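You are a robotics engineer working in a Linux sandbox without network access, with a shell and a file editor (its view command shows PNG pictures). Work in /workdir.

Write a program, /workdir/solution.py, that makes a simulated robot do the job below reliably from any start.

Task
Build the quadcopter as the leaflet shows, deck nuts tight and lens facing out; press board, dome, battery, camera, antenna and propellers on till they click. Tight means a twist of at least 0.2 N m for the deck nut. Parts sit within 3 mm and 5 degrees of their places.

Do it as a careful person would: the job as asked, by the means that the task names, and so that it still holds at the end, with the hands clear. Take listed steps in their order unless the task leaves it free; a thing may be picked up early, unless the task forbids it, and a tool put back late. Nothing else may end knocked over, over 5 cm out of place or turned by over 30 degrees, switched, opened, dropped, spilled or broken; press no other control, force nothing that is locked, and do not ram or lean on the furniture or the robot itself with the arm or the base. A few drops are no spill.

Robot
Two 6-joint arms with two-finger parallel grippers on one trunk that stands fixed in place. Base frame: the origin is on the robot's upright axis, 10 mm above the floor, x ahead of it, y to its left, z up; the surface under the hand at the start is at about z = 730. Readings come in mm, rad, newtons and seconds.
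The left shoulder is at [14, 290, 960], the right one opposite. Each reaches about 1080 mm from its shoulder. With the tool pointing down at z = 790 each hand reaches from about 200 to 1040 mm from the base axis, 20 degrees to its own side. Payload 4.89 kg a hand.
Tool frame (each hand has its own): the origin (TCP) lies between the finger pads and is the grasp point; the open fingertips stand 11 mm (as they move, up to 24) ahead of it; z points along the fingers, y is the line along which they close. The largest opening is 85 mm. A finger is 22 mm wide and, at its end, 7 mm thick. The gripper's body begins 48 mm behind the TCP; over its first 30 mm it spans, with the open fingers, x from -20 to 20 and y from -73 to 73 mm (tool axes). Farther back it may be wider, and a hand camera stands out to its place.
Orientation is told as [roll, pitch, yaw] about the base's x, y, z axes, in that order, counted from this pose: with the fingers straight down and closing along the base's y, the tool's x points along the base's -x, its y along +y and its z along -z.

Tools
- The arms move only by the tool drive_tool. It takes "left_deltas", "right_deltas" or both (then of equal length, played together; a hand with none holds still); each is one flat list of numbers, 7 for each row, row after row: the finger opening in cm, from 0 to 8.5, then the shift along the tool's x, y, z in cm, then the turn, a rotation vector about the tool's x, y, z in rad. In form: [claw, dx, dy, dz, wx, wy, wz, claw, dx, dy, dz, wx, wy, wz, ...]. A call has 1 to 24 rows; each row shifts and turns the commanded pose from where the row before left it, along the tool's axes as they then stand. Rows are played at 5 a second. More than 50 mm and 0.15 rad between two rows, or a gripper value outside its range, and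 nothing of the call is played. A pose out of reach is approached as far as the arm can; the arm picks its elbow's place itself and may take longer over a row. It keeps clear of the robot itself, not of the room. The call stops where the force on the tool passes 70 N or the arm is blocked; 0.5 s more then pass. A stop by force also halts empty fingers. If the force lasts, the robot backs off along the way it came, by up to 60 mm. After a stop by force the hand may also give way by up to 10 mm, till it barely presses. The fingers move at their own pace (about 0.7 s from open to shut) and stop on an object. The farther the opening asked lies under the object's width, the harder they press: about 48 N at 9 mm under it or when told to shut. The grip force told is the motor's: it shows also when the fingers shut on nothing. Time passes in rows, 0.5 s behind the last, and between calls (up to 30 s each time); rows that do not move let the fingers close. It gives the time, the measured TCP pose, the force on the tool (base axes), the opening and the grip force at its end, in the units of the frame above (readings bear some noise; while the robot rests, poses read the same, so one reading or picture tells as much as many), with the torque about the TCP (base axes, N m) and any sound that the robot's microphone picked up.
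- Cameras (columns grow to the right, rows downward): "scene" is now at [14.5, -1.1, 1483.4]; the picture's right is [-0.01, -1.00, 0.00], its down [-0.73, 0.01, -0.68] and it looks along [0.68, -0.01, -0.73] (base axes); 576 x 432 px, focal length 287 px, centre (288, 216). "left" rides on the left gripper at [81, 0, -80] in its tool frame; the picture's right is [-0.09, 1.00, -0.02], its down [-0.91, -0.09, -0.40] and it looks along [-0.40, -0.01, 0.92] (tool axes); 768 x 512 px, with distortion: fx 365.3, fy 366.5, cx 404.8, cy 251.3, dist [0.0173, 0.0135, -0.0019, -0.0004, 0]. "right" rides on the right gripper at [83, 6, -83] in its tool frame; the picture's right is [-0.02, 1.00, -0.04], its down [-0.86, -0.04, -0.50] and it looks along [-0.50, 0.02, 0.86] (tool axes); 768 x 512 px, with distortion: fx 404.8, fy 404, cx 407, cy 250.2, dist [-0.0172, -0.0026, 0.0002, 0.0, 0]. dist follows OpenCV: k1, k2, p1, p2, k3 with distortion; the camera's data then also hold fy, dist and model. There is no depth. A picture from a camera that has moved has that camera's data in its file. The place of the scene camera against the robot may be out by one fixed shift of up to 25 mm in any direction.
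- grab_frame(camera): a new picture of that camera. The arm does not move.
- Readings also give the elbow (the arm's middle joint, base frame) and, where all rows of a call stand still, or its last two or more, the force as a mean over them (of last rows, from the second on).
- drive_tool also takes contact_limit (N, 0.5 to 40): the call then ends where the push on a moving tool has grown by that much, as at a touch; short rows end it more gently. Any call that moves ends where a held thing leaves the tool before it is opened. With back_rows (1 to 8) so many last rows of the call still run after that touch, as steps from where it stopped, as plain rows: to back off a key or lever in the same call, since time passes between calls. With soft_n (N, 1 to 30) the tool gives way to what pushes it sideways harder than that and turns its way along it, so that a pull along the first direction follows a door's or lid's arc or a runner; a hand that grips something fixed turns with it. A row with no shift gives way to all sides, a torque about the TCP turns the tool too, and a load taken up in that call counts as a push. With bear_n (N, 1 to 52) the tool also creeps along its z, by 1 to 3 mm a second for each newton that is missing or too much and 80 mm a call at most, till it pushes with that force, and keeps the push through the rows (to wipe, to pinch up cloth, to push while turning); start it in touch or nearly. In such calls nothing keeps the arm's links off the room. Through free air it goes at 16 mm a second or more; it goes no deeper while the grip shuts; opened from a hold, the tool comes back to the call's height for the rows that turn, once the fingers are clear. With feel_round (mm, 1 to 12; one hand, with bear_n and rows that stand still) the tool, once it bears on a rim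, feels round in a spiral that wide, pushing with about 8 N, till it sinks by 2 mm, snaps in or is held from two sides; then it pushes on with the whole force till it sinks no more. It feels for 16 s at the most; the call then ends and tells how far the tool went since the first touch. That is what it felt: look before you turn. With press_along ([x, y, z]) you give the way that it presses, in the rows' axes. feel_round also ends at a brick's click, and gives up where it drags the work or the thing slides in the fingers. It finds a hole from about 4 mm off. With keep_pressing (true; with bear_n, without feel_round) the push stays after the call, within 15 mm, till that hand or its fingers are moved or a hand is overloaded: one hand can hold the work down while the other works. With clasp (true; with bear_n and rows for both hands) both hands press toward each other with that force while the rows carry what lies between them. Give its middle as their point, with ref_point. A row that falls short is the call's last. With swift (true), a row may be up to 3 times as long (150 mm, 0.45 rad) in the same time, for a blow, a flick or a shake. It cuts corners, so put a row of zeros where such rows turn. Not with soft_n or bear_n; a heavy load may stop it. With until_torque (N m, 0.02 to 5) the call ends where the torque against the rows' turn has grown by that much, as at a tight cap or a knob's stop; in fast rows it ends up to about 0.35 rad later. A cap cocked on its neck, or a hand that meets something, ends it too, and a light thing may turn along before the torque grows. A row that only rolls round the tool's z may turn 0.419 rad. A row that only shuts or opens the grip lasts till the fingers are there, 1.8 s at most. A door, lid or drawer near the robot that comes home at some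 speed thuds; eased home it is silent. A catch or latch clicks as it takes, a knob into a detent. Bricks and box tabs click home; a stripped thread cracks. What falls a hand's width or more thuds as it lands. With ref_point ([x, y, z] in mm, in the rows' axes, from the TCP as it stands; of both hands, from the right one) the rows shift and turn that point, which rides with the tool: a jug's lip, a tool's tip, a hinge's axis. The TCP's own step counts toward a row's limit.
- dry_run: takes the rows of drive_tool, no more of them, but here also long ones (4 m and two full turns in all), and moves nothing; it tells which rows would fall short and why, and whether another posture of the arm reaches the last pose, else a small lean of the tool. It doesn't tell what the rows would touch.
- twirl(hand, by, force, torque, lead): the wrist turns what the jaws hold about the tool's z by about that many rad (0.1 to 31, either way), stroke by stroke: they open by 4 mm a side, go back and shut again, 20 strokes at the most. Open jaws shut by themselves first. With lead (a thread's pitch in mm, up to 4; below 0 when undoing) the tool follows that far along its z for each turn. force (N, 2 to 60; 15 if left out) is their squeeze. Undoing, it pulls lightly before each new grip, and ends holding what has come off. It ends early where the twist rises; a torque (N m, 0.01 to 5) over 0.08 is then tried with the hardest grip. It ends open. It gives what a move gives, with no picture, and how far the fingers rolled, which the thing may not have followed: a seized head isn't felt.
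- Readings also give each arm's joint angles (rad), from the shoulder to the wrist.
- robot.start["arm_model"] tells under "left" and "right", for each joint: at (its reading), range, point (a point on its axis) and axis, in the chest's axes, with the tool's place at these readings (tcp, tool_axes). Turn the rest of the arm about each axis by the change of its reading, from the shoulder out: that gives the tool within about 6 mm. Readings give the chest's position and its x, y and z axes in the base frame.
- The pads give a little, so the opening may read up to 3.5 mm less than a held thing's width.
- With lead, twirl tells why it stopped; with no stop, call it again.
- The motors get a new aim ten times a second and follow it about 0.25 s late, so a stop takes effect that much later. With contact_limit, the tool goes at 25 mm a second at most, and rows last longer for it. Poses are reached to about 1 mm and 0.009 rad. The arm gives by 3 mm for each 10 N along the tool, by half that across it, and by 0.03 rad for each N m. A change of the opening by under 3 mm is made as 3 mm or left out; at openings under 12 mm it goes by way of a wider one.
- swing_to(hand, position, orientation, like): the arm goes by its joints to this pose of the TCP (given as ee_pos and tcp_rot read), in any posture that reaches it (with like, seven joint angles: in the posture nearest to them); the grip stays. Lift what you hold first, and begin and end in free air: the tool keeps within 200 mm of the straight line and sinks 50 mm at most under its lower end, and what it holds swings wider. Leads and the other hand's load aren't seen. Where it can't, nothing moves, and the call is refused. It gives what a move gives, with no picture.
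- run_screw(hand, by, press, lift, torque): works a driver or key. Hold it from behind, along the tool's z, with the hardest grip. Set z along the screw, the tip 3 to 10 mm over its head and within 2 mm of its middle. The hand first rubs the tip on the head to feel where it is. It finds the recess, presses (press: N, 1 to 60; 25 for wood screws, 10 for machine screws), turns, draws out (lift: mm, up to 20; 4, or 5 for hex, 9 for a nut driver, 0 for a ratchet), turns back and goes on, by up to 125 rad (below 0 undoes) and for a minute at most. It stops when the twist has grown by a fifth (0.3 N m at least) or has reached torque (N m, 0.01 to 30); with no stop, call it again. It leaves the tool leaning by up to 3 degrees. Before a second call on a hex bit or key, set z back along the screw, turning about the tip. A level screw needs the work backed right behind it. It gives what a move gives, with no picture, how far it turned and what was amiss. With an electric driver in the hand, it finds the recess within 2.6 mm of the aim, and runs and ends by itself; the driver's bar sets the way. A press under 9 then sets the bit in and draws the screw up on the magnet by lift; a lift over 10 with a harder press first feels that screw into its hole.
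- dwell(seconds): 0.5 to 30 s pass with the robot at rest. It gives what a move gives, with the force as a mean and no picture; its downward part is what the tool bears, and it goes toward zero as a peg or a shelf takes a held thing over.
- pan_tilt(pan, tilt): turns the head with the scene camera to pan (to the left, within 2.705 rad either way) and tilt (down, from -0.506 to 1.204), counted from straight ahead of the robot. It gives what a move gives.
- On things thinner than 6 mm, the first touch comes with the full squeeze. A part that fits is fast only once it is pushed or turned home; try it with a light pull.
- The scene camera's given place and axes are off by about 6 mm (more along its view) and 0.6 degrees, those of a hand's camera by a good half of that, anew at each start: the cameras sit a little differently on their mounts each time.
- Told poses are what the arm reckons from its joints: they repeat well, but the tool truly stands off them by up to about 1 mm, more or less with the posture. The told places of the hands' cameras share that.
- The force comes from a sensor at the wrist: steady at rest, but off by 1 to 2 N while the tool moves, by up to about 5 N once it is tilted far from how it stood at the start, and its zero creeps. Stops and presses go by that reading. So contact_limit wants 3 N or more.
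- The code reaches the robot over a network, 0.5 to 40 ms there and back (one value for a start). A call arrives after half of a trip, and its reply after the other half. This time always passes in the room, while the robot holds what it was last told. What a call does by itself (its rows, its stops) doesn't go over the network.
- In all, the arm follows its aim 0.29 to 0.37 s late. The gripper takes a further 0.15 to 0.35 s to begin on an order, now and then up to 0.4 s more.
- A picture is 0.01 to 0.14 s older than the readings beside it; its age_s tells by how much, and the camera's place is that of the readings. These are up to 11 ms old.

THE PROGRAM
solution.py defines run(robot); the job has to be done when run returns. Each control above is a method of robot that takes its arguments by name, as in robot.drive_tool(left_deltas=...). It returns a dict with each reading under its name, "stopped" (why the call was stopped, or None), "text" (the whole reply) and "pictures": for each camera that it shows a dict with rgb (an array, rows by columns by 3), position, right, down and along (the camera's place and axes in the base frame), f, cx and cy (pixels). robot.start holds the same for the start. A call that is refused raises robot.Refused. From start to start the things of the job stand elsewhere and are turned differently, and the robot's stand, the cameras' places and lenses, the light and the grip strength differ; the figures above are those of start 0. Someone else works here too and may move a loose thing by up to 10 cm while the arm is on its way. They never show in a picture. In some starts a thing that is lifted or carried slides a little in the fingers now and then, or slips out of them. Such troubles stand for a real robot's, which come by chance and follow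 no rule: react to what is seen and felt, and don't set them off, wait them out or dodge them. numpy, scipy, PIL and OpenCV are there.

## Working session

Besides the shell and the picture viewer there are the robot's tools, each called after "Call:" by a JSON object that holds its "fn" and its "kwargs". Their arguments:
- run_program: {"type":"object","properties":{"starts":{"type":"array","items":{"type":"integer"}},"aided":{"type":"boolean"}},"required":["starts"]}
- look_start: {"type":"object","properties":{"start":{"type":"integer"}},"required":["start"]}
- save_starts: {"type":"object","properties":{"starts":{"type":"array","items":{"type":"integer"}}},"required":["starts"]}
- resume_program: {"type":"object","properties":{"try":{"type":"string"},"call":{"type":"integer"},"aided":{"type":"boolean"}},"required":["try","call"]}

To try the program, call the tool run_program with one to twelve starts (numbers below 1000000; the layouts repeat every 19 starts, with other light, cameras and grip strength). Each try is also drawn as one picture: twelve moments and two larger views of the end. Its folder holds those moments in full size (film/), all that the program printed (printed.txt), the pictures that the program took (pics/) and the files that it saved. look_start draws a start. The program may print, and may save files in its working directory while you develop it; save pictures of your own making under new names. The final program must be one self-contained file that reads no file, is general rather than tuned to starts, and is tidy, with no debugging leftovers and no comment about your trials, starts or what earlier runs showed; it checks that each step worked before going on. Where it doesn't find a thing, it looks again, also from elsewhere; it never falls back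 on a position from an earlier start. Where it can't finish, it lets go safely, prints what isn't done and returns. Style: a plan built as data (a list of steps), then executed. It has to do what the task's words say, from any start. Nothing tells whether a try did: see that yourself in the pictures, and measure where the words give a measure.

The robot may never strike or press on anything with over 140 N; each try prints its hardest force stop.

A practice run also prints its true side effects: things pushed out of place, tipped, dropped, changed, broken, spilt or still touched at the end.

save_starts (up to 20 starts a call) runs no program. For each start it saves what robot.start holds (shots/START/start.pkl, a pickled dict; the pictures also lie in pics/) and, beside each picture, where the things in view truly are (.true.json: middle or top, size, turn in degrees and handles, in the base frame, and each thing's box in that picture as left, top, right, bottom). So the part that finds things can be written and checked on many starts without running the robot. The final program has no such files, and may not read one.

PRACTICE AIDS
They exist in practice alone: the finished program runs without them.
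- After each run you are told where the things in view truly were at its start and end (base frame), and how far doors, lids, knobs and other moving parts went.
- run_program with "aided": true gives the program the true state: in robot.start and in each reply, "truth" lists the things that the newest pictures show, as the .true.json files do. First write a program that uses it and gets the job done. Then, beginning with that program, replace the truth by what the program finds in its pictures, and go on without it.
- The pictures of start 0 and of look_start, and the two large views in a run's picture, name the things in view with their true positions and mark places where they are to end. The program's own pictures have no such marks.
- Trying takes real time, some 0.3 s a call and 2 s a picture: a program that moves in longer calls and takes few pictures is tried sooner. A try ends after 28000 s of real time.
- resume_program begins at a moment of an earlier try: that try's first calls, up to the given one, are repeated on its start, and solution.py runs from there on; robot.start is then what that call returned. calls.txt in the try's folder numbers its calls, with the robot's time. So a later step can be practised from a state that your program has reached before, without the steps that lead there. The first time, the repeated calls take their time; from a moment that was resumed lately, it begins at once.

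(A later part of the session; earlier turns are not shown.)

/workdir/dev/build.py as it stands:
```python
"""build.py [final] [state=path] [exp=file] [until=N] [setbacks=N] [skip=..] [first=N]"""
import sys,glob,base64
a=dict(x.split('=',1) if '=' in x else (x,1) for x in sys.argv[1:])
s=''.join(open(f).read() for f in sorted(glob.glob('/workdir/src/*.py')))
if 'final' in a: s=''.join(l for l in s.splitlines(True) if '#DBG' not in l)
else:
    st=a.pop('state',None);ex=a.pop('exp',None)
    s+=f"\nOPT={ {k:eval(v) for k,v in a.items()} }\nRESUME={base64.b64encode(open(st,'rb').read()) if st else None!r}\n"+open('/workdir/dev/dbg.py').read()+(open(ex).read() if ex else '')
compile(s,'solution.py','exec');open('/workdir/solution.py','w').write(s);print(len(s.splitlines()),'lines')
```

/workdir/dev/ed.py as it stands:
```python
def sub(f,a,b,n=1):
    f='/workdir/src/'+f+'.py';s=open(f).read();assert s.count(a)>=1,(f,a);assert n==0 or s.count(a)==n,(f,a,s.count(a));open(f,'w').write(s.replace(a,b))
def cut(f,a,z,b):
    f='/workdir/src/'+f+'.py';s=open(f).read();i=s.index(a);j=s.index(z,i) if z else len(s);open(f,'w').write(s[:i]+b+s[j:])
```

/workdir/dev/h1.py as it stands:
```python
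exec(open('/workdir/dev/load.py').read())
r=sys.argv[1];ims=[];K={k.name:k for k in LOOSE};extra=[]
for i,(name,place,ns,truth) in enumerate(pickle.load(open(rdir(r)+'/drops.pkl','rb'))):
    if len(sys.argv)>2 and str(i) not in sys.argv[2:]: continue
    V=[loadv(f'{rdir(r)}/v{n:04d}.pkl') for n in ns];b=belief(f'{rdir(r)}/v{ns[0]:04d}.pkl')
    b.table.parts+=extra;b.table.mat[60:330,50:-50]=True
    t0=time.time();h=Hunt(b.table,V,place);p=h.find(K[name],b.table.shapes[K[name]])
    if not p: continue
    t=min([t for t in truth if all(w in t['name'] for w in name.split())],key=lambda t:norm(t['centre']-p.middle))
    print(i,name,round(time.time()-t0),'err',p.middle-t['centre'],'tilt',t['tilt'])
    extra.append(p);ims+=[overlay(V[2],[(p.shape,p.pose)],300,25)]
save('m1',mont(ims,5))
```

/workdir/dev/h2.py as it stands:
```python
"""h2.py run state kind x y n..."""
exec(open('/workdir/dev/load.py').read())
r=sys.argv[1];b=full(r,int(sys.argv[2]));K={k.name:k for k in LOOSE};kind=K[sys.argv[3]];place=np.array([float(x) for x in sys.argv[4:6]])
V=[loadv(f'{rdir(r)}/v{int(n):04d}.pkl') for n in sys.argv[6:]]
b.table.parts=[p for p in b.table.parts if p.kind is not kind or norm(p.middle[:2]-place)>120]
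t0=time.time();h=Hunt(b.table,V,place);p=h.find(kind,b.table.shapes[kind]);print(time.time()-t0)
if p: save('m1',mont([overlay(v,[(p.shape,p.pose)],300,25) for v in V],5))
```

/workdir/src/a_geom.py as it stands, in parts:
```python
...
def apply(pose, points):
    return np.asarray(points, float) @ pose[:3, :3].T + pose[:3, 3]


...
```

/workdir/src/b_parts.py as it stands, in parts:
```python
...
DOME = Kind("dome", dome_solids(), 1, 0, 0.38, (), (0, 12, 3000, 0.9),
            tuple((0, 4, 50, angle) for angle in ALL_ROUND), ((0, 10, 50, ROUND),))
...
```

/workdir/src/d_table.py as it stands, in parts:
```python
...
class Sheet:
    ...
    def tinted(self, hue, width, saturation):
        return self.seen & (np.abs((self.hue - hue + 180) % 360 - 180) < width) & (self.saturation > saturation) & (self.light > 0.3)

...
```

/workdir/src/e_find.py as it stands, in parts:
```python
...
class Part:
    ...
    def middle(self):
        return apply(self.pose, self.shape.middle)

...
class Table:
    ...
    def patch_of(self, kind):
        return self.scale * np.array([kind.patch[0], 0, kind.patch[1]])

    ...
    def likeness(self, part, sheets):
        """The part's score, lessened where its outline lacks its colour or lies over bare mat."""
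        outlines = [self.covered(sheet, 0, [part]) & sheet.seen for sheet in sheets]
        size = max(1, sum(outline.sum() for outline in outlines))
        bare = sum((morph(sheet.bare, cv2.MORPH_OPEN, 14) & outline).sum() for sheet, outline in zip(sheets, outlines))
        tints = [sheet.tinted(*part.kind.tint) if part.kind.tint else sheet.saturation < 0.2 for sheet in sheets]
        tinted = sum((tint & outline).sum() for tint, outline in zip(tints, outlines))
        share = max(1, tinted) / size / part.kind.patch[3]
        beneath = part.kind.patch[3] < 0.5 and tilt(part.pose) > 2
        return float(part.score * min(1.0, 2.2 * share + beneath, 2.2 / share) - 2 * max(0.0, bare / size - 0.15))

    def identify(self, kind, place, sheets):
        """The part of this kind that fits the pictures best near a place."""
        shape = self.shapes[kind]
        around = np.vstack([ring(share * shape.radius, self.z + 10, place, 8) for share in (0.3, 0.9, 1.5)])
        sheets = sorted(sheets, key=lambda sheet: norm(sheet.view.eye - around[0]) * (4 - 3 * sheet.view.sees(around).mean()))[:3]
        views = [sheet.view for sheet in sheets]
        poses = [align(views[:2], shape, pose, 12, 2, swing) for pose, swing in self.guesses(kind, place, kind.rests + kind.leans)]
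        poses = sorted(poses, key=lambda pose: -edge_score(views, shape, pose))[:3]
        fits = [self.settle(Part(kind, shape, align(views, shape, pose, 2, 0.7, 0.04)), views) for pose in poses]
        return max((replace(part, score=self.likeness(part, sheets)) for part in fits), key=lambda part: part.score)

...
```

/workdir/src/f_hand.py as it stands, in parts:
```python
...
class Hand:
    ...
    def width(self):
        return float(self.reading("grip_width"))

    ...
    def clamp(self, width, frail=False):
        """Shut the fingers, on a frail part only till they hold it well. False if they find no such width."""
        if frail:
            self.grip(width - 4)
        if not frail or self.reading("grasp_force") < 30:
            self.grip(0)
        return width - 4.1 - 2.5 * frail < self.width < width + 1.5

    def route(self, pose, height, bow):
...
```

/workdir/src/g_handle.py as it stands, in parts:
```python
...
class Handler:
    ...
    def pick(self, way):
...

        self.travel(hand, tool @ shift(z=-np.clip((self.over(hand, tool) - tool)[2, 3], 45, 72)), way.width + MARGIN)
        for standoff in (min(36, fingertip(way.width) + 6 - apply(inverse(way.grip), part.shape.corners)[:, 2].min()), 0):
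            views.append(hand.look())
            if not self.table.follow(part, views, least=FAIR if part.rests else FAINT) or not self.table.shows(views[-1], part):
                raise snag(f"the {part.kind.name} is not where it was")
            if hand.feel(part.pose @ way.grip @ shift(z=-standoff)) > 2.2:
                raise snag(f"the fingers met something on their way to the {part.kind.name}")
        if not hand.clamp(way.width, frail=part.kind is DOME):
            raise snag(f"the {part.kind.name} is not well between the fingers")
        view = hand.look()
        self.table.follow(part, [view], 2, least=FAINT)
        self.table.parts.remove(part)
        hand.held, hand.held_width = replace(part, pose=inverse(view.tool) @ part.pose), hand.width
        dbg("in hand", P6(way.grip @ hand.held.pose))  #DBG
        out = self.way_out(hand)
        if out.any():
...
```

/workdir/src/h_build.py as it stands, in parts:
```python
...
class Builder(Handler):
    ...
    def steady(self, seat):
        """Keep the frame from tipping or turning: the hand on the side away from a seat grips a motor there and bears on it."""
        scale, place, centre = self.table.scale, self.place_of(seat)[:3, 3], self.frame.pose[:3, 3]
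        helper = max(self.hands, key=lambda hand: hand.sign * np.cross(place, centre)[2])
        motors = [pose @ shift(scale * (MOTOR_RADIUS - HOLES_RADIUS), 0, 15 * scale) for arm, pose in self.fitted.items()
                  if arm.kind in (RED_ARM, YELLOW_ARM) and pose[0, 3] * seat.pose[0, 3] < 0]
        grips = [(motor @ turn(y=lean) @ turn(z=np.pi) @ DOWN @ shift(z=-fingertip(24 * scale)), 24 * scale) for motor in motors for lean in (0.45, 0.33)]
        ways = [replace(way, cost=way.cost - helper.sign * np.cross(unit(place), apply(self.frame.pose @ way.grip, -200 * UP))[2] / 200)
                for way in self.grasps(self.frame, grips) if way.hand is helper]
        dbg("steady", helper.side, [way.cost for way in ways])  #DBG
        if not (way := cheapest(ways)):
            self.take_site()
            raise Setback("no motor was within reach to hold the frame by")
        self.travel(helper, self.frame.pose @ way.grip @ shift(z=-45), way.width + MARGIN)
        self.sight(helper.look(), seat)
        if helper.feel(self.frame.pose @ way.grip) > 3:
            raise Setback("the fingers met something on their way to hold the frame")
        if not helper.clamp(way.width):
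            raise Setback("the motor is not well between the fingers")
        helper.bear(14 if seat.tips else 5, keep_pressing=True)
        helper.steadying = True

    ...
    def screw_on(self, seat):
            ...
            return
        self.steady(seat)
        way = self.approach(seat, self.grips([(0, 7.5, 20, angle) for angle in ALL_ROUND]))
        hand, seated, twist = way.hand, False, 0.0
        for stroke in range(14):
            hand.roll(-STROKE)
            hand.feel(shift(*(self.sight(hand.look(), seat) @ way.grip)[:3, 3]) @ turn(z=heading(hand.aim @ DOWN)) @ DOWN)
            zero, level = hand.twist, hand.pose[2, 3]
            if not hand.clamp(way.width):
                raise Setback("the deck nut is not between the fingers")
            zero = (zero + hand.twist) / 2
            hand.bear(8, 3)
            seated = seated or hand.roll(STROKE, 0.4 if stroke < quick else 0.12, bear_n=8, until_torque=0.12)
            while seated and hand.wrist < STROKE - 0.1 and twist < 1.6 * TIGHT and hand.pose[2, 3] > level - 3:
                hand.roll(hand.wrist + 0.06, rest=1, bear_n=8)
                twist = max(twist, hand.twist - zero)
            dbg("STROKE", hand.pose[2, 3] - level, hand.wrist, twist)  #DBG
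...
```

View /workdir/v/m1.png

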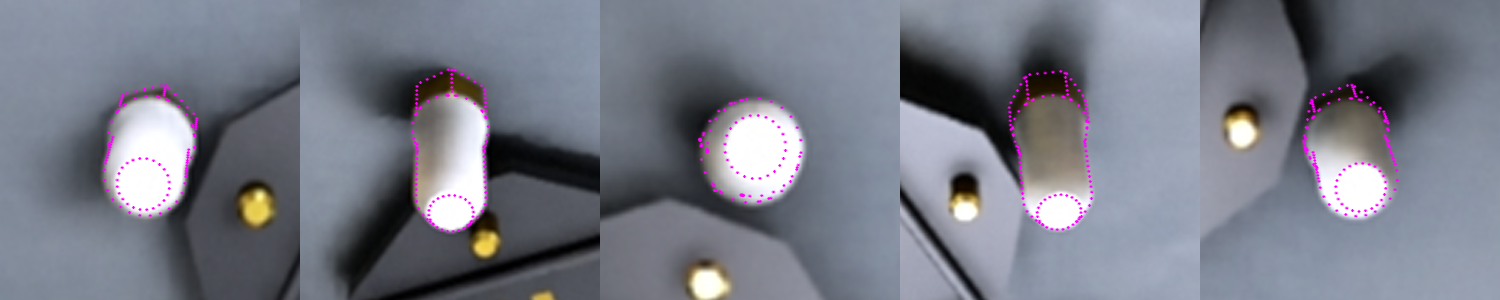

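```bash
cd /workdir && cat > /tmp/e.py <<'EOF'
exec(open('/workdir/dev/ed.py').read())
cut('e_find','''        tints = [sheet.tinted(*part.kind.tint) if''','''

    def identify''','''        hidden = part.kind.patch[3] < 0.5 and apply(part.pose, self.patch_of(part.kind))[2] < part.middle[2] - 3
        tint, usual = ((), 0.9) if hidden else (part.kind.tint, part.kind.patch[3])
        tints = [sheet.tinted(*tint) if tint else sheet.saturation < 0.2 for sheet in sheets]
        share = max(1, sum((tinted & outline).sum() for tinted, outline in zip(tints, outlines))) / size / usual
        return float(part.score * min(1.0, 2.2 * share, 2.2 / share) - 2 * max(0.0, bare / size - 0.15))''')
EOF
python /tmp/e.py; python dev/h2.py 027_start43 139 "yellow arm" 524 124 145 147 149 151 153 & python dev/h1.py 024 4 2>&1 | cut -c1-150; wait; python dev/build.py state=runs/027_start43/state0139.z setbacks=5 until=7; ls runs/027_start43/state* | head -8
```

```text
HUNT yellow arm [430.1  206.36 746.01] [(6.87, 1.16, 166), (6.87, 1.16, 166), (6.87, 1.16, 166), (6.87, 1.16, 166), (2.98, 0.5, 144), (1.74, 0.27, 5), (1.69, 0.26, 6), (1.65, 0.25, 7)]
7.745032072067261
HUNT antenna [526.36 -36.57 748.09] [(4.48, 0.91, 0), (4.45, 0.91, 0), (4.44, 0.9, 0), (4.41, 0.9, 0), (2.22, 0.45, 88), (2.21, 0.43, 95), (1.94, 0.4,
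4 antenna 7 err [ 0.36 -0.57  1.09] tilt 0
2276 lines
runs/027_start43/state0000.z
runs/027_start43/state0047.z
runs/027_start43/state0088.z
runs/027_start43/state0108.z
runs/027_start43/state0130.z
runs/027_start43/state0139.z
runs/027_start43/state0189.z
runs/027_start43/state0191.z
```

Call:
{"fn": "resume_program", "kwargs": {"try": "027_start43", "call": 139}}

```text
start 43: the program ran to its end; ended at 569 s after 177 calls; force stops 0; side effects: none; picture: runs/028_start43/film.png
truly, at the start (base frame, mm): quadcopter frame middle [556.0, 79.0, 749.0], turned -101.0 degrees; red motor arm middle [594.0, 429.0, 750.0], turned 114.0 degrees; yellow motor arm middle [413.0, 181.0, 750.0], turned -88.0 degrees; red motor arm middle [568.0, 179.0, 750.0], turned -141.0 degrees; yellow motor arm middle [452.0, 293.0, 750.0], turned -23.0 degrees; deck plate middle [729.0, 247.0, 741.0], turned 159.0 degrees; deck nut middle [580.0, 509.0, 741.0], turned 94.0 degrees; deck nut middle [573.0, -223.0, 741.0], turned 19.0 degrees; flight board middle [733.0, -134.0, 739.0], turned 50.0 degrees; clear dome middle [476.0, -306.0, 750.0], turned 12.0 degrees; flight battery middle [744.0, 120.0, 744.0], turned 152.0 degrees; flight camera middle [575.0, 241.0, 744.0], turned -11.0 degrees; stub antenna middle [420.0, -72.0, 741.0], turned 96.0 degrees; red propeller middle [556.0, 10.0, 742.0], turned 163.0 degrees; yellow propeller middle [431.0, 13.0, 742.0], turned 117.0 degrees; red propeller middle [503.0, -73.0, 742.0], turned -158.0 degrees
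truly, at the end (base frame, mm): quadcopter frame middle [655.0, 40.0, 749.0], turned -146.0 degrees; red motor arm middle [638.0, -16.0, 756.0], turned -100.0 degrees; yellow motor arm middle [713.0, 37.0, 756.0], turned -10.0 degrees; red motor arm middle [662.0, 113.0, 756.0], turned 79.0 degrees; yellow motor arm middle [585.0, 61.0, 756.0], turned 170.0 degrees; deck plate middle [650.0, 49.0, 762.0], turned 34.0 degrees; deck nut middle [573.0, -223.0, 741.0], turned 19.0 degrees; flight board middle [733.0, -134.0, 739.0], turned 50.0 degrees; clear dome middle [476.0, -306.0, 750.0], turned 12.0 degrees; flight battery middle [744.0, 120.0, 744.0], turned 152.0 degrees; flight camera middle [576.0, 247.0, 744.0], turned -11.0 degrees; stub antenna middle [420.0, -72.0, 741.0], turned 96.0 degrees; red propeller middle [556.0, 10.0, 742.0], turned 163.0 degrees; yellow propeller middle [429.0, 15.0, 742.0], turned 119.0 degrees; red propeller middle [503.0, -73.0, 742.0], turned -158.0 degrees; yellow propeller middle [729.0, -207.0, 742.0], turned -164.0 degrees
Setback: the fingers met something on their way to the yellow arm
Setback: the yellow arm is not well between the fingers
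Setback: the yellow arm is not well between the fingers
```

```bash
cd /workdir && grep -E "pick|put|SETBACK|HUNT|in hand|=====|follow yellow arm|EXAM" runs/028_start43/log.txt | cut -c1-150 | head -60; grep -B2 SETBACK runs/028_start43/log.txt | cut -c1-170
```

```text
[139] ===== 4 recover cpu 0.84
[143] EXAMINE [524.49 124.19 829.74]
[153] HUNT yellow arm [430.18 206.31 745.9 ] [(6.73, 1.14, 166), (6.72, 1.14, 166), (3.48, 0.58, 143), (1.98, 0.33, 147), (1.78, 0.27, 6), (1.39, 0.21
[153] ===== 4 lay a yellow arm on the frame cpu 9.38
[153] pick yellow arm left 5.26 [ 426.38 243.92 745.05 126.08 -114.02 15.89] grip [ 95.07 -0.39 14.4 128.8 -1.2 124.67]
[156] follow yellow arm 1.04 [ 1.66 -0.2 -0.03 0.05 0.48 -0.23] False
[158] follow yellow arm 1.09 [-0.72 -0.08 -0.02 -0.27 -0.15 0. ] False
[159] SETBACK the fingers met something on their way to the yellow arm
[159] ===== 4 recover cpu 13.49
[163] EXAMINE [430.66 205.46 746.4 ]
[173] HUNT yellow arm [430.63 206.1 745.98] [(7.37, 1.17, 165), (7.14, 1.16, 165), (7.14, 1.16, 165), (6.71, 1.07, 163), (3.1, 0.49, 152), (0.21, 0.03
[173] ===== 4 lay a yellow arm on the frame cpu 21.62
[173] pick yellow arm left 5.9 [ 426.05 243.62 744.8 128.07 -114.6 19.94] grip [ 88.87 -3.63 9.98 133.54 -16.28 106.15]
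[175] follow yellow arm 1.17 [ 1.1 -0.54 -0.65 -4.21 0.06 -0.24] False
[177] follow yellow arm 1.16 [-0.02 -0.05 0.01 -0.31 0.02 -0.01] False
[179] SETBACK the yellow arm is not well between the fingers
[179] ===== 4 recover cpu 25.25
[184] EXAMINE [430.6 205.21 746.88]
[194] HUNT yellow arm [430.81 206.07 745.8 ] [(7.03, 1.14, 165), (7.03, 1.14, 166), (7.03, 1.14, 165), (3.07, 0.48, 151), (0.04, 0.01, 10), (0.02, 0.0
[194] ===== 4 lay a yellow arm on the frame cpu 32.74
[194] pick yellow arm left 6.07 [ 426.52 243.62 744.76 127.99 -114.96 19.97] grip [ 88.78 3.86 8.38 -134.67 -18.16 -103.26]
[197] follow yellow arm 1.09 [ 1.97 0.27 -1.25 -3.08 0.29 0.04] False
[199] follow yellow arm 1.08 [-0.76 -0.28 0.4 -0.26 -0.16 -0.04] False
[201] SETBACK the yellow arm is not well between the fingers
[201] ===== 4 recover cpu 36.91
[206] EXAMINE [430.34 205.05 746.97]
[216] HUNT yellow arm [430.77 206.28 745.56] [(7.34, 1.17, 165), (7.21, 1.16, 165), (6.97, 1.14, 166), (0.24, 0.04, 91), (0.24, 0.04, 79), (0.19, 0.03
[216] ===== 4 lay a yellow arm on the frame cpu 44.62
[216] pick yellow arm left 6.66 [ 426.14 243.81 744.4 128.31 -114.79 20.31] grip [ 32.61 0. -10.22 -0. 127.52 0. ]
[218] follow yellow arm 0.84 [ 0.7 -0.11 -0.69 -4.04 -0.33 -0.11] False
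[220] follow yellow arm 0.76 [-0.68 0.04 0.19 -0.08 -0.06 -0.15] False
[223] follow yellow arm 0.79 [ 1.22 -2.27 -0.89 -0.17 -0.25 1.8 ] False
[223] in hand [ 1.3 -1.88 -0.8 -0.53 -0.47 1.73]
[226] put [486.84 232. 745.17 -0. -53.52 0. ] 53.52 74.48
[230] EXAMINE [502.2 231.66 780.19]
[240] HUNT yellow arm [556.24 207.32 747.32] [(6.61, 0.97, 61), (6.61, 0.97, 61), (6.61, 0.97, 61), (6.6, 0.97, 61), (6.6, 0.97, 61), (3.26, 0.52, 97)
[240] pick yellow arm left 1.5 [519.12 204.25 740.89 61.32 5.31 16.54] grip [ 75.13 12.72 35.08 -19.14 -17.78 -92.79]
[242] follow yellow arm 1.16 [ 0.09 0.59 0.59 -1.98 0.26 -0.57] False
[244] follow yellow arm 1.13 [0.06 0.17 0.22 0.05 0.03 0.02] False
[247] follow yellow arm 1.09 [0.4 0.05 0.42 0.3 0.34 0.25] False
[247] in hand [ 0.36 -0.13 0.07 0.55 0.33 0.45]
[250] put [561.17 367.17 736.51 3.49 -8.44 44.91] 8.9 20.04
[255] follow yellow arm 1.15 [-0.34 -1.06 -0.68 0.79 -0.37 3.26] True
[255] pick yellow arm left 0.42 [561. 365.91 736.51 3.74 -8.37 48. ] grip [11.2 0. 24.53 0. 0. 0. ]
[257] follow yellow arm 1.14 [-0.2 -0.29 0.03 0. -0. 0.01] True
[259] follow yellow arm 1.13 [ 0.11 -0.03 -0.02 -0. -0. -0.02] True
[262] follow yellow arm 1.12 [-0.07 0.21 0.01 -0.06 0. -0.36] True
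[262] in hand [-0.57 0.2 0.2 -0.46 0.22 -0.29]
[275] ===== 5 lay a red arm on the frame cpu 65.66
[275] pick red arm left 0.53 [ 596.54 195.18 736.51 -11.22 -3.58 -144.21] grip [11.2 0. 24.53 0. 0. 0. ]
[282] in hand [-0.26 0.2 -0.14 0.26 0.09 0.09]
[296] ===== 6 lay a deck plate on the frame cpu 67.88
[296] pick deck plate left 0.81 [728.83 246.56 734.29 -0. -0. 68.81] grip [ 0. 0. 20.99 0. 0. 0. ]
[303] in hand [ 0.35 0.07 0.24 -0.03 0.11 0.12]
[316] ===== 7 screw a deck nut on cpu 70.29
[158] follow yellow arm 1.09 [-0.72 -0.08 -0.02 -0.27 -0.15 0. ] False
[159] . l 284.6 [439.7 129.1 761. ] F [3.2 0.2 2.9] Tz 0.5 w 31.2 0.0 the force on the tool changed by as much as was asked; the commanded pose now lies on the
[159] SETBACK the fingers met something on their way to the yellow arm
--
[178] . l 323.3 [439.1 155.5 758.1] F [ 2.4 -1.8 0.6] Tz 0.24 w 31.6 0.6
[179] . l 325.4 [439.1 155.5 758.1] F [ 2.6 -2. 0.7] Tz 0.25 w 25.6 93.9
[179] SETBACK the yellow arm is not well between the fingers
--
[200] . l 366.9 [430.7 154.6 759.2] F [ 1.8 -1.3 1.2] Tz 0.29 w 31.2 0.3
[201] . l 369.0 [430.7 154.6 759.3] F [ 2.2 -1.3 1.6] Tz 0.29 w 25.6 93.6
[201] SETBACK the yellow arm is not well between the fingers
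```

```bash
cd /workdir && cat > /tmp/e.py <<'EOF'
exec(open('/workdir/dev/ed.py').read())
sub('f_hand','''        """Shut the fingers, on a frail part only till they hold it well. False if they find no such width."""''','''        """Shut the fingers, on a frail part only till they hold it well. Gives how far their opening is off a width."""''')
sub('f_hand','''        return width - 4.1 - 2.5 * frail < self.width < width + 1.5
''','''        return abs(self.width + 1.3 + 1.5 * frail - width)
''')
sub('g_handle','''        if not hand.clamp(way.width, frail=part.kind is DOME):''','''        if hand.clamp(way.width, frail=part.kind is DOME) > (3 if part.upright else 5.5):''')
sub('h_build','''if not helper.clamp(way.width):''','''if helper.clamp(way.width) > 3:''')
sub('h_build','''if not hand.clamp(way.width):''','''if hand.clamp(way.width) > 3:''')
EOF
python /tmp/e.py; python dev/build.py setbacks=10 calls=1800
```

```text
2276 lines
```

Call:
{"fn": "run_program", "kwargs": {"starts": [44,52,53,56]}}

```text
start 44: the program ran to its end; ended at 817 s after 548 calls; force stops 0; side effects: qc frame is still touched; picture: runs/029_start44/film.png
truly, at the start (base frame, mm): quadcopter frame middle [578.0, 62.0, 753.0], turned 85.0 degrees; red motor arm middle [421.0, 164.0, 754.0], turned -61.0 degrees; yellow motor arm middle [496.0, 324.0, 759.0], turned 5.0 degrees; red motor arm middle [615.0, 521.0, 754.0], turned -61.0 degrees; yellow motor arm middle [386.0, 326.0, 754.0], turned 74.0 degrees; deck plate middle [759.0, 220.0, 744.0], turned -83.0 degrees; deck nut middle [817.0, -103.0, 744.0], turned 145.0 degrees; deck nut middle [503.0, -220.0, 744.0], turned -109.0 degrees; flight board middle [740.0, 336.0, 742.0], turned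 -66.0 degrees; clear dome middle [601.0, -288.0, 753.0], turned -86.0 degrees; flight battery middle [729.0, 52.0, 747.0], turned -94.0 degrees; flight camera middle [718.0, -26.0, 748.0], turned -117.0 degrees; stub antenna middle [486.0, 480.0, 744.0], turned 106.0 degrees; red propeller middle [615.0, -156.0, 745.0], turned -52.0 degrees; yellow propeller middle [582.0, -56.0, 745.0], turned 115.0 degrees; red propeller middle [518.0, -168.0, 745.0], turned 12.0 degrees
truly, at the end (base frame, mm): quadcopter frame middle [603.0, 39.0, 752.0], turned -5.0 degrees; red motor arm middle [412.0, 154.0, 754.0], turned -41.0 degrees; yellow motor arm middle [644.0, -23.0, 759.0], turned -52.0 degrees; red motor arm middle [653.0, 71.0, 759.0], turned 41.0 degrees; yellow motor arm middle [443.0, 205.0, 748.0], turned 41.0 degrees; deck plate middle [759.0, 220.0, 744.0], turned -83.0 degrees; deck nut middle [817.0, -103.0, 744.0], turned 145.0 degrees; deck nut middle [503.0, -220.0, 744.0], turned -109.0 degrees; flight board middle [740.0, 336.0, 742.0], turned -66.0 degrees; clear dome middle [601.0, -288.0, 753.0], turned -86.0 degrees; flight battery middle [729.0, 52.0, 747.0], turned -94.0 degrees; flight camera middle [718.0, -26.0, 748.0], turned -117.0 degrees; stub antenna middle [486.0, 480.0, 744.0], turned 106.0 degrees; red propeller middle [615.0, -156.0, 745.0], turned -52.0 degrees; yellow propeller middle [711.0, -159.0, 745.0], turned 135.0 degrees; red propeller middle [518.0, -168.0, 745.0], turned 12.0 degrees
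Setback: the yellow arm has slipped out of the fingers
Setback: the left hand did not get where it was sent (it fell short)
Setback: the left hand did not get where it was sent (it fell short)
Setback: the left hand did not get where it was sent (it fell short)
Setback: the left hand did not get where it was sent (it fell short)
Setback: the left hand did not get where it was sent (it fell short)
Setback: the left hand did not get where it was sent (it fell short)
Setback: the left hand did not get where it was sent (it fell short)
Setback: the left hand did not get where it was sent (it fell short)
Setback: the left hand did not get where it was sent (it fell short)

start 52: the program ran to its end; ended at 1502 s after 921 calls; force stops 0; side effects: none; picture: runs/029_start52/film.png
truly, at the start (base frame, mm): quadcopter frame middle [639.0, 107.0, 760.0], turned -92.0 degrees; red motor arm middle [718.0, 548.0, 761.0], turned -71.0 degrees; yellow motor arm middle [617.0, 297.0, 761.0], turned 4.0 degrees; red motor arm middle [698.0, 426.0, 761.0], turned 15.0 degrees; yellow motor arm middle [679.0, 226.0, 761.0], turned -40.0 degrees; deck plate middle [483.0, 261.0, 759.0], turned 139.0 degrees; deck nut middle [835.0, 199.0, 751.0], turned 52.0 degrees; deck nut middle [768.0, 22.0, 751.0], turned 101.0 degrees; flight board middle [788.0, 90.0, 749.0], turned -41.0 degrees; clear dome middle [600.0, -97.0, 761.0], turned 133.0 degrees; flight battery middle [847.0, 15.0, 754.0], turned -94.0 degrees; flight camera middle [810.0, -105.0, 755.0], turned 108.0 degrees; stub antenna middle [721.0, -141.0, 751.0], turned -1.0 degrees; red propeller middle [748.0, -288.0, 752.0], turned 26.0 degrees; yellow propeller middle [524.0, 74.0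, 752.0], turned 135.0 degrees; red propeller middle [826.0, -206.0, 752.0], turned 35.0 degrees
truly, at the end (base frame, mm): quadcopter frame middle [631.0, 61.0, 760.0], turned -5.0 degrees; red motor arm middle [577.0, 5.0, 767.0], turned -139.0 degrees; yellow motor arm middle [675.0, -2.0, 767.0], turned -48.0 degrees; red motor arm middle [681.0, 96.0, 767.0], turned 43.0 degrees; yellow motor arm middle [585.0, 102.0, 767.0], turned 131.0 degrees; deck plate middle [630.0, 50.0, 773.0], turned -5.0 degrees; deck nut middle [627.0, 12.0, 777.0], turned -73.0 degrees; clear dome middle [630.0, 50.0, 787.0], turned 91.0 degrees; flight battery middle [635.0, 118.0, 768.0], turned -5.0 degrees; flight camera middle [624.0, -21.0, 769.0], turned -5.0 degrees; stub antenna middle [637.0, 144.0, 775.0], turned 118.0 degrees; red propeller middle [547.0, -20.0, 790.0], turned 41.0 degrees; yellow propeller middle [702.0, -31.0, 790.0], turned 132.0 degrees; red propeller middle [710.0, 123.0, 790.0], turned 43.0 degrees; yellow propeller middle [559.0, 132.0, 790.0], turned -49.0 degrees; printed board case middle [568.0, 678.0, 782.0], turned -12.0 degrees
Setback: the deck plate has slipped out of the fingers
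Setback: the red propeller has shifted in the fingers

start 53: the program ran to its end; ended at 1407 s after 804 calls; force stops 0; side effects: the hand isn't clear of qc antenna; picture: runs/029_start53/film.png
truly, at the start (base frame, mm): quadcopter frame middle [651.0, -75.0, 753.0], turned 96.0 degrees; red motor arm middle [609.0, 72.0, 754.0], turned 40.0 degrees; yellow motor arm middle [477.0, 3.0, 754.0], turned 139.0 degrees; red motor arm middle [748.0, 0.0, 754.0], turned -37.0 degrees; yellow motor arm middle [502.0, 170.0, 754.0], turned -95.0 degrees; deck plate middle [796.0, 140.0, 755.0], turned -178.0 degrees; deck nut middle [587.0, -415.0, 744.0], turned 5.0 degrees; flight board middle [757.0, 326.0, 742.0], turned 162.0 degrees; clear dome middle [558.0, -157.0, 754.0], turned 50.0 degrees; flight battery middle [466.0, -321.0, 747.0], turned 14.0 degrees; flight camera middle [592.0, -274.0, 748.0], turned -179.0 degrees; stub antenna middle [472.0, -159.0, 744.0], turned -15.0 degrees; red propeller middle [689.0, -500.0, 745.0], turned -79.0 degrees; yellow propeller middle [695.0, -198.0, 745.0], turned 167.0 degrees; red propeller middle [747.0, -311.0, 745.0], turned -122.0 degrees; yellow propeller middle [472.0, -108.0, 745.0], turned 174.0 degrees
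truly, at the end (base frame, mm): quadcopter frame middle [653.0, -40.0, 753.0], turned 157.0 degrees; red motor arm middle [593.0, -55.0, 760.0], turned -159.0 degrees; yellow motor arm middle [632.0, 35.0, 760.0], turned 111.0 degrees; red motor arm middle [722.0, -5.0, 760.0], turned 21.0 degrees; yellow motor arm middle [684.0, -94.0, 760.0], turned -68.0 degrees; deck plate middle [658.0, -29.0, 766.0], turned 157.0 degrees; clear dome middle [658.0, -29.0, 780.0], turned 8.0 degrees; flight camera middle [592.0, -274.0, 748.0], turned -179.0 degrees; stub antenna middle [482.0, -125.0, 743.0], turned 70.0 degrees; red propeller middle [689.0, -500.0, 745.0], turned -79.0 degrees; yellow propeller middle [695.0, -198.0, 745.0], turned 167.0 degrees; red propeller middle [747.0, -311.0, 745.0], turned -122.0 degrees; yellow propeller middle [472.0, -107.0, 745.0], turned 174.0 degrees; arm rest bar middle [580.0, 215.0, 747.0], turned -91.0 degrees; deck trestle middle [725.0, 124.0, 742.0], turned -94.0 degrees; printed board case middle [651.0, 478.0, 745.0], turned 16.0 degrees
Setback: the antenna has slipped out of the fingers
Setback: the fingers met something on their way to the yellow propeller
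Setback: the fingers met something on their way to the yellow propeller
Setback: the fingers met something on their way to the yellow propeller
Setback: the fingers met something on their way to the yellow propeller
Setback: the fingers met something on their way to the yellow propeller
Setback: the fingers met something on their way to the yellow propeller
Setback: the fingers met something on their way to the yellow propeller
Setback: the fingers met something on their way to the yellow propeller
Setback: the fingers met something on their way to the yellow propeller

start 56: the program ran to its end; ended at 1343 s after 833 calls; force stops 0; side effects: none; picture: runs/029_start56/film.png
truly, at the start (base frame, mm): quadcopter frame middle [609.0, 65.0, 756.0], turned -72.0 degrees; red motor arm middle [643.0, 456.0, 757.0], turned -111.0 degrees; yellow motor arm middle [582.0, 326.0, 763.0], turned -4.0 degrees; red motor arm middle [826.0, 462.0, 757.0], turned 29.0 degrees; yellow motor arm middle [538.0, -87.0, 757.0], turned -87.0 degrees; deck plate middle [864.0, 133.0, 748.0], turned -6.0 degrees; deck nut middle [516.0, -242.0, 748.0], turned -174.0 degrees; deck nut middle [593.0, 365.0, 748.0], turned -149.0 degrees; flight board middle [776.0, 46.0, 746.0], turned -8.0 degrees; clear dome middle [589.0, -305.0, 757.0], turned -162.0 degrees; flight battery middle [834.0, -276.0, 751.0], turned 104.0 degrees; flight camera middle [602.0, 201.0, 751.0], turned -163.0 degrees; stub antenna middle [640.0, -13.0, 748.0], turned -154.0 degrees; red propeller middle [670.0, -58.0, 749.0], turned -18.0 degrees; yellow propeller middle [594.0, -215.0, 749.0], turned -113.0 degrees; red propeller middle [808.0, -104.0, 749.0], turned -133.0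 degrees
truly, at the end (base frame, mm): quadcopter frame middle [633.0, 15.0, 756.0], turned -151.0 degrees; red motor arm middle [646.0, 87.0, 763.0], turned 75.0 degrees; yellow motor arm middle [691.0, 7.0, 763.0], turned -14.0 degrees; red motor arm middle [611.0, -39.0, 763.0], turned -105.0 degrees; yellow motor arm middle [566.0, 43.0, 763.0], turned 163.0 degrees; deck plate middle [628.0, 24.0, 768.0], turned 29.0 degrees; deck nut middle [646.0, -8.0, 773.0], turned -30.0 degrees; deck nut middle [610.0, 56.0, 772.0], turned -29.0 degrees; clear dome middle [628.0, 24.0, 782.0], turned 159.0 degrees; flight battery middle [660.0, -32.0, 764.0], turned 29.0 degrees; flight camera middle [595.0, 83.0, 765.0], turned -149.0 degrees; red propeller middle [655.0, 123.0, 784.0], turned 75.0 degrees; yellow propeller middle [727.0, -2.0, 784.0], turned 166.0 degrees; red propeller middle [602.0, -75.0, 784.0], turned 75.0 degrees; yellow propeller middle [530.0, 53.0, 784.0], turned -17.0 degrees; arm rest bar middle [527.0, 281.0, 748.0], turned -89.0 degrees
```

```bash
cd /workdir; grep -E "pick|put|SETBACK|HUNT|=====|EXAM" runs/029_start44/log.txt | cut -c1-150 | head -50; grep -B3 -m3 "fell short" runs/029_start44/log.txt | cut -c1-200
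```

```text
[0] ===== 0 find the parts cpu 0.75
[47] ===== 1 set out the frame cpu 49.38
[47] pick yellow propeller right 0.07 [582.58 -55.65 736.72 0. -0. 114.53] grip [ 0. 0. 24.56 0. 0. 180. ]
[57] put [ 712. -160. 736.72 0. 0. 135. ] 0.0 0.13
[62] pick frame right 0.1 [589.1 61.53 736.72 0. 0. -5.14] grip [-7.66 0. 19.75 0. 0. 0. ]
[72] put [600. 30. 736.72 -0. -0. -95.14] 0.0 0.31
[103] ===== 2 lay a yellow arm on the frame cpu 64.63
[103] pick yellow arm left 0.33 [375.65 291.75 739.01 5.76 -7.62 74.04] grip [11.49 0. 24.56 0. 0. 0. ]
[113] SETBACK the yellow arm has slipped out of the fingers
[113] ===== 2 recover cpu 65.4
[117] EXAMINE [487.72 211.25 833.52]
[127] HUNT red arm [412.52 154. 753.41] [(7.15, 1.04, 9), (7.13, 1.04, 9), (5.27, 0.81, 99), (3.48, 0.52, 104), (0.04, 0.01, 99), (0.04, 0.01, 101), (
[127] HUNT yellow arm [443.35 205.24 747.5 ] [(6.74, 1.03, 98), (6.74, 1.03, 98), (6.73, 1.03, 98), (5.44, 0.81, 85), (5.27, 0.81, 99), (4.65, 0.71, 9
[127] ===== 2 lay a yellow arm on the frame cpu 77.66
[127] pick yellow arm left 1.26 [458.32 321.48 750.63 0.45 0.15 4.72] grip [76.13 0.11 34.64 -0.27 0.35 75.77]
[137] put [529.98 418. 739.01 0. -8.9 0. ] 8.9 9.65
[142] pick yellow arm left 0.29 [529.34 417.2 739.01 0.01 -8.9 0.14] grip [11.49 0. 24.56 0. 0. 0. ]
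[164] ===== 3 lay a red arm on the frame cpu 84.34
[164] pick red arm left 0.48 [598.49 552.89 739.01 -4.73 -8.04 -60.78] grip [11.49 0. 24.56 0. 0. 0. ]
[189] ===== 4 lay a yellow arm on the frame cpu 86.19
[189] pick yellow arm left 8.66 [409.13 187.04 746.33 94.89 32.26 33.14] grip [ 76.81 10.99 36.21 -19.78 -18.55 -92.14]
[191] SETBACK the left hand did not get where it was sent (it fell short)
[191] ===== 4 recover cpu 86.66
[197] EXAMINE [535. 160.3 781.7]
[233] ===== 4 lay a yellow arm on the frame cpu 93.17
[233] pick yellow arm left 9.27 [408.9 187.56 746.77 96.93 33. 32.88] grip [ 76.89 11.65 35.79 -21.55 -20.14 -92.03]
[235] SETBACK the left hand did not get where it was sent (it fell short)
[235] ===== 4 recover cpu 93.74
[241] EXAMINE [534.7 160.8 781.8]
[277] ===== 4 lay a yellow arm on the frame cpu 100.74
[277] pick yellow arm left 9.23 [408.65 187.65 746.7 96.92 32.87 32.93] grip [ 76.91 11.63 35.8 -21.52 -20.09 -92.13]
[279] SETBACK the left hand did not get where it was sent (it fell short)
[279] ===== 4 recover cpu 101.17
[285] EXAMINE [533.3 161.5 781.2]
[321] ===== 4 lay a yellow arm on the frame cpu 108.38
[321] pick yellow arm left 9.22 [408.72 187.45 747.21 97.14 33.14 32.74] grip [ 76.88 11.73 35.73 -21.73 -20.35 -91.91]
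[323] SETBACK the left hand did not get where it was sent (it fell short)
[323] ===== 4 recover cpu 108.85
[329] EXAMINE [535.8 160.2 781.7]
[365] ===== 4 lay a yellow arm on the frame cpu 115.44
[365] pick yellow arm left 9.29 [408.81 187.62 747.06 97.1 33.18 32.62] grip [ 76.85 11.73 35.74 -21.7 -20.36 -91.8 ]
[367] SETBACK the left hand did not get where it was sent (it fell short)
[367] ===== 4 recover cpu 115.94
[373] EXAMINE [535. 160.1 781.8]
[412] ===== 4 lay a yellow arm on the frame cpu 122.64
[412] pick yellow arm left 9.21 [408.71 187.52 747.44 97.37 33.19 32.68] grip [ 76.88 11.8 35.69 -21.92 -20.52 -91.88]
[414] SETBACK the left hand did not get where it was sent (it fell short)
[414] ===== 4 recover cpu 123.06
[420] EXAMINE [533.7 161.2 781.4]
[456] ===== 4 lay a yellow arm on the frame cpu 129.75
[189] pick yellow arm left 8.66 [409.13 187.04 746.33 94.89 32.26 33.14] grip [ 76.81 10.99 36.21 -19.78 -18.55 -92.14]
[190] . l 323.9 [535. 160.3 781.8] F [-11.7 10.1 27.3] Tz -0.53 w 31.6 0.2
[191] . l 324.9 [535. 160.3 781.7] F [-11.8 9.9 27.1] Tz -0.5 w 31.6 0.0
[191] SETBACK the left hand did not get where it was sent (it fell short)
--
[233] pick yellow arm left 9.27 [408.9 187.56 746.77 96.93 33. 32.88] grip [ 76.89 11.65 35.79 -21.55 -20.14 -92.03]
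[234] . l 383.6 [534.8 160.8 781.9] F [-11.7 9.6 25.1] Tz -0.52 w 31.6 0.0
[235] . l 384.6 [534.7 160.8 781.8] F [-11.9 9.3 25.1] Tz -0.58 w 31.6 0.1
[235] SETBACK the left hand did not get where it was sent (it fell short)
--
[277] pick yellow arm left 9.23 [408.65 187.65 746.7 96.92 32.87 32.93] grip [ 76.91 11.63 35.8 -21.52 -20.09 -92.13]
[278] . l 443.7 [533.3 161.5 781.3] F [-12.4 11.1 27.4] Tz -0.49 w 31.6 0.2
[279] . l 444.7 [533.3 161.5 781.2] F [-13. 10.9 26.9] Tz -0.56 w 31.6 0.2
[279] SETBACK the left hand did not get where it was sent (it fell short)
```

```bash
cd /workdir && grep -E "pick|put|SETBACK|HUNT|=====|EXAM" runs/029_start53/log.txt | cut -c1-150 | sed -n '/antenna on/,$p' | head -40; grep -B4 -m2 "met something" runs/029_start53/log.txt | cut -c1-200
```

```text
[618] ===== 12 press the antenna on cpu 177.57
[618] pick antenna left 1.83 [ 455.69 -154.45 744.43 11.66 93.47 -10.88] grip [ -20.09 -0. 28.95 84.5 0. -158.93]
[627] SETBACK the antenna has slipped out of the fingers
[627] ===== 12 recover cpu 180.43
[631] EXAMINE [ 474.94 -155.47 824.46]
[643] HUNT antenna [ 479.77 -122.83 743.08] [(5.24, 1.07, 93), (5.23, 1.06, 93), (5.23, 1.06, 93), (5.23, 1.06, 93), (5.23, 1.06, 93), (5.23, 1.06, 93
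[643] ===== 12 press the antenna on cpu 187.12
[643] pick yellow propeller right 13.43 [ 471.67 -106.97 736.08 0. 0. -6.38] grip [ 0. 0. 24.6 0. 0. 0. ]
[648] SETBACK the fingers met something on their way to the yellow propeller
[648] ===== 12 recover cpu 190.59
[652] EXAMINE [ 471.78 -106.96 744.06]
[662] HUNT yellow propeller [ 471.81 -107.05 744.16] [(5.82, 1.11, 0), (5.82, 1.11, 0), (5.82, 1.11, 0), (5.82, 1.11, 0), (5.69, 1.09, 2), (3.95, 0.75
[662] ===== 12 press the antenna on cpu 198.06
[662] pick yellow propeller right 13.71 [ 471.82 -107.05 736.08 0. 0. -6.39] grip [ 0. 0. 24.6 0. 0. 180. ]
[667] SETBACK the fingers met something on their way to the yellow propeller
[667] ===== 12 recover cpu 201.56
[671] EXAMINE [ 471.74 -107.31 744.06]
[682] HUNT yellow propeller [ 471.71 -106.96 743.93] [(5.83, 1.12, 0), (5.83, 1.12, 0), (5.83, 1.12, 0), (5.83, 1.12, 0), (5.74, 1.1, 1), (5.45, 1.04,
[682] ===== 12 press the antenna on cpu 209.78
[682] pick yellow propeller right 14.68 [ 471.67 -106.96 736.08 0. 0. -6.42] grip [ -9.17 0. 26.37 -0. -38. -0. ]
[687] SETBACK the fingers met something on their way to the yellow propeller
[687] ===== 12 recover cpu 213.77
[691] EXAMINE [ 471.81 -107. 744.06]
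[701] HUNT yellow propeller [ 471.67 -107.05 743.93] [(5.87, 1.13, 0), (5.87, 1.13, 0), (5.87, 1.13, 0), (5.87, 1.13, 0), (4.55, 0.87, 9), (3.37, 0.64
[701] ===== 12 press the antenna on cpu 223.98
[701] pick yellow propeller right 14.63 [ 471.64 -107.05 736.08 0. 0. -6.4 ] grip [ -9.17 -0. 26.37 58.6 -0. -170.19]
[706] SETBACK the fingers met something on their way to the yellow propeller
[706] ===== 12 recover cpu 230.07
[710] EXAMINE [ 472.05 -107.5 744.06]
[721] HUNT yellow propeller [ 471.76 -107.09 744.1 ] [(5.77, 1.1, 0), (5.77, 1.1, 0), (5.77, 1.1, 0), (5.76, 1.1, 0), (4.1, 0.79, 14), (3.8, 0.73, 17)
[721] ===== 12 press the antenna on cpu 238.33
[721] pick yellow propeller right 14.89 [ 471.75 -107.08 736.08 0. 0. -6.41] grip [ 9.17 0. 26.37 0. 38. -0. ]
[726] SETBACK the fingers met something on their way to the yellow propeller
[726] ===== 12 recover cpu 242.34
[730] EXAMINE [ 471.46 -106.67 744.06]
[740] HUNT yellow propeller [ 471.6 -107.12 744.06] [(5.85, 1.12, 0), (5.85, 1.12, 0), (5.85, 1.12, 0), (5.85, 1.12, 0), (3.81, 0.73, 15), (3.64, 0.69
[740] ===== 12 press the antenna on cpu 251.31
[740] pick yellow propeller right 15.33 [ 471.6 -107.12 736.08 0. 0. -6.39] grip [ 9.17 0. 26.37 -58.6 0. -170.19]
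[745] SETBACK the fingers met something on their way to the yellow propeller
[745] ===== 12 recover cpu 255.21
[645] follow yellow propeller 1.15 [ 0.14 -0.05 -0. -0. -0. -0.08] True
[646] . r 1091.6 [ 471.9 -107.7 781.6] F [ 0.8 -0.7 1.7] Tz 0.01 w 24.7 0.0
[647] follow yellow propeller 1.13 [-0.03 0.07 -0. 0. 0. 0.02] True
[648] . r 1093.0 [ 472. -107.3 773.7] F [ 1.5 -0.2 2.4] Tz 0.02 w 24.7 0.0 the force on the tool changed by as much as was asked; the commanded pose now lies on the
[648] SETBACK the fingers met something on their way to the yellow propeller
--
[664] follow yellow propeller 1.17 [-0.14 0.18 -0. -0. -0. -0.03] True
[665] . r 1126.4 [ 471.5 -107.1 782.2] F [ 0.9 -0.1 2. ] Tz 0.03 w 25.2 0.0
[666] follow yellow propeller 1.02 [ 0.09 -0.45 0. 0. 0. -0.01] True
[667] . r 1127.9 [ 471.6 -107.2 773.9] F [ 0.8 -0.4 2.3] Tz 0.03 w 25.2 0.0 the force on the tool changed by as much as was asked; the commanded pose now lies on the
[667] SETBACK the fingers met something on their way to the yellow propeller
```

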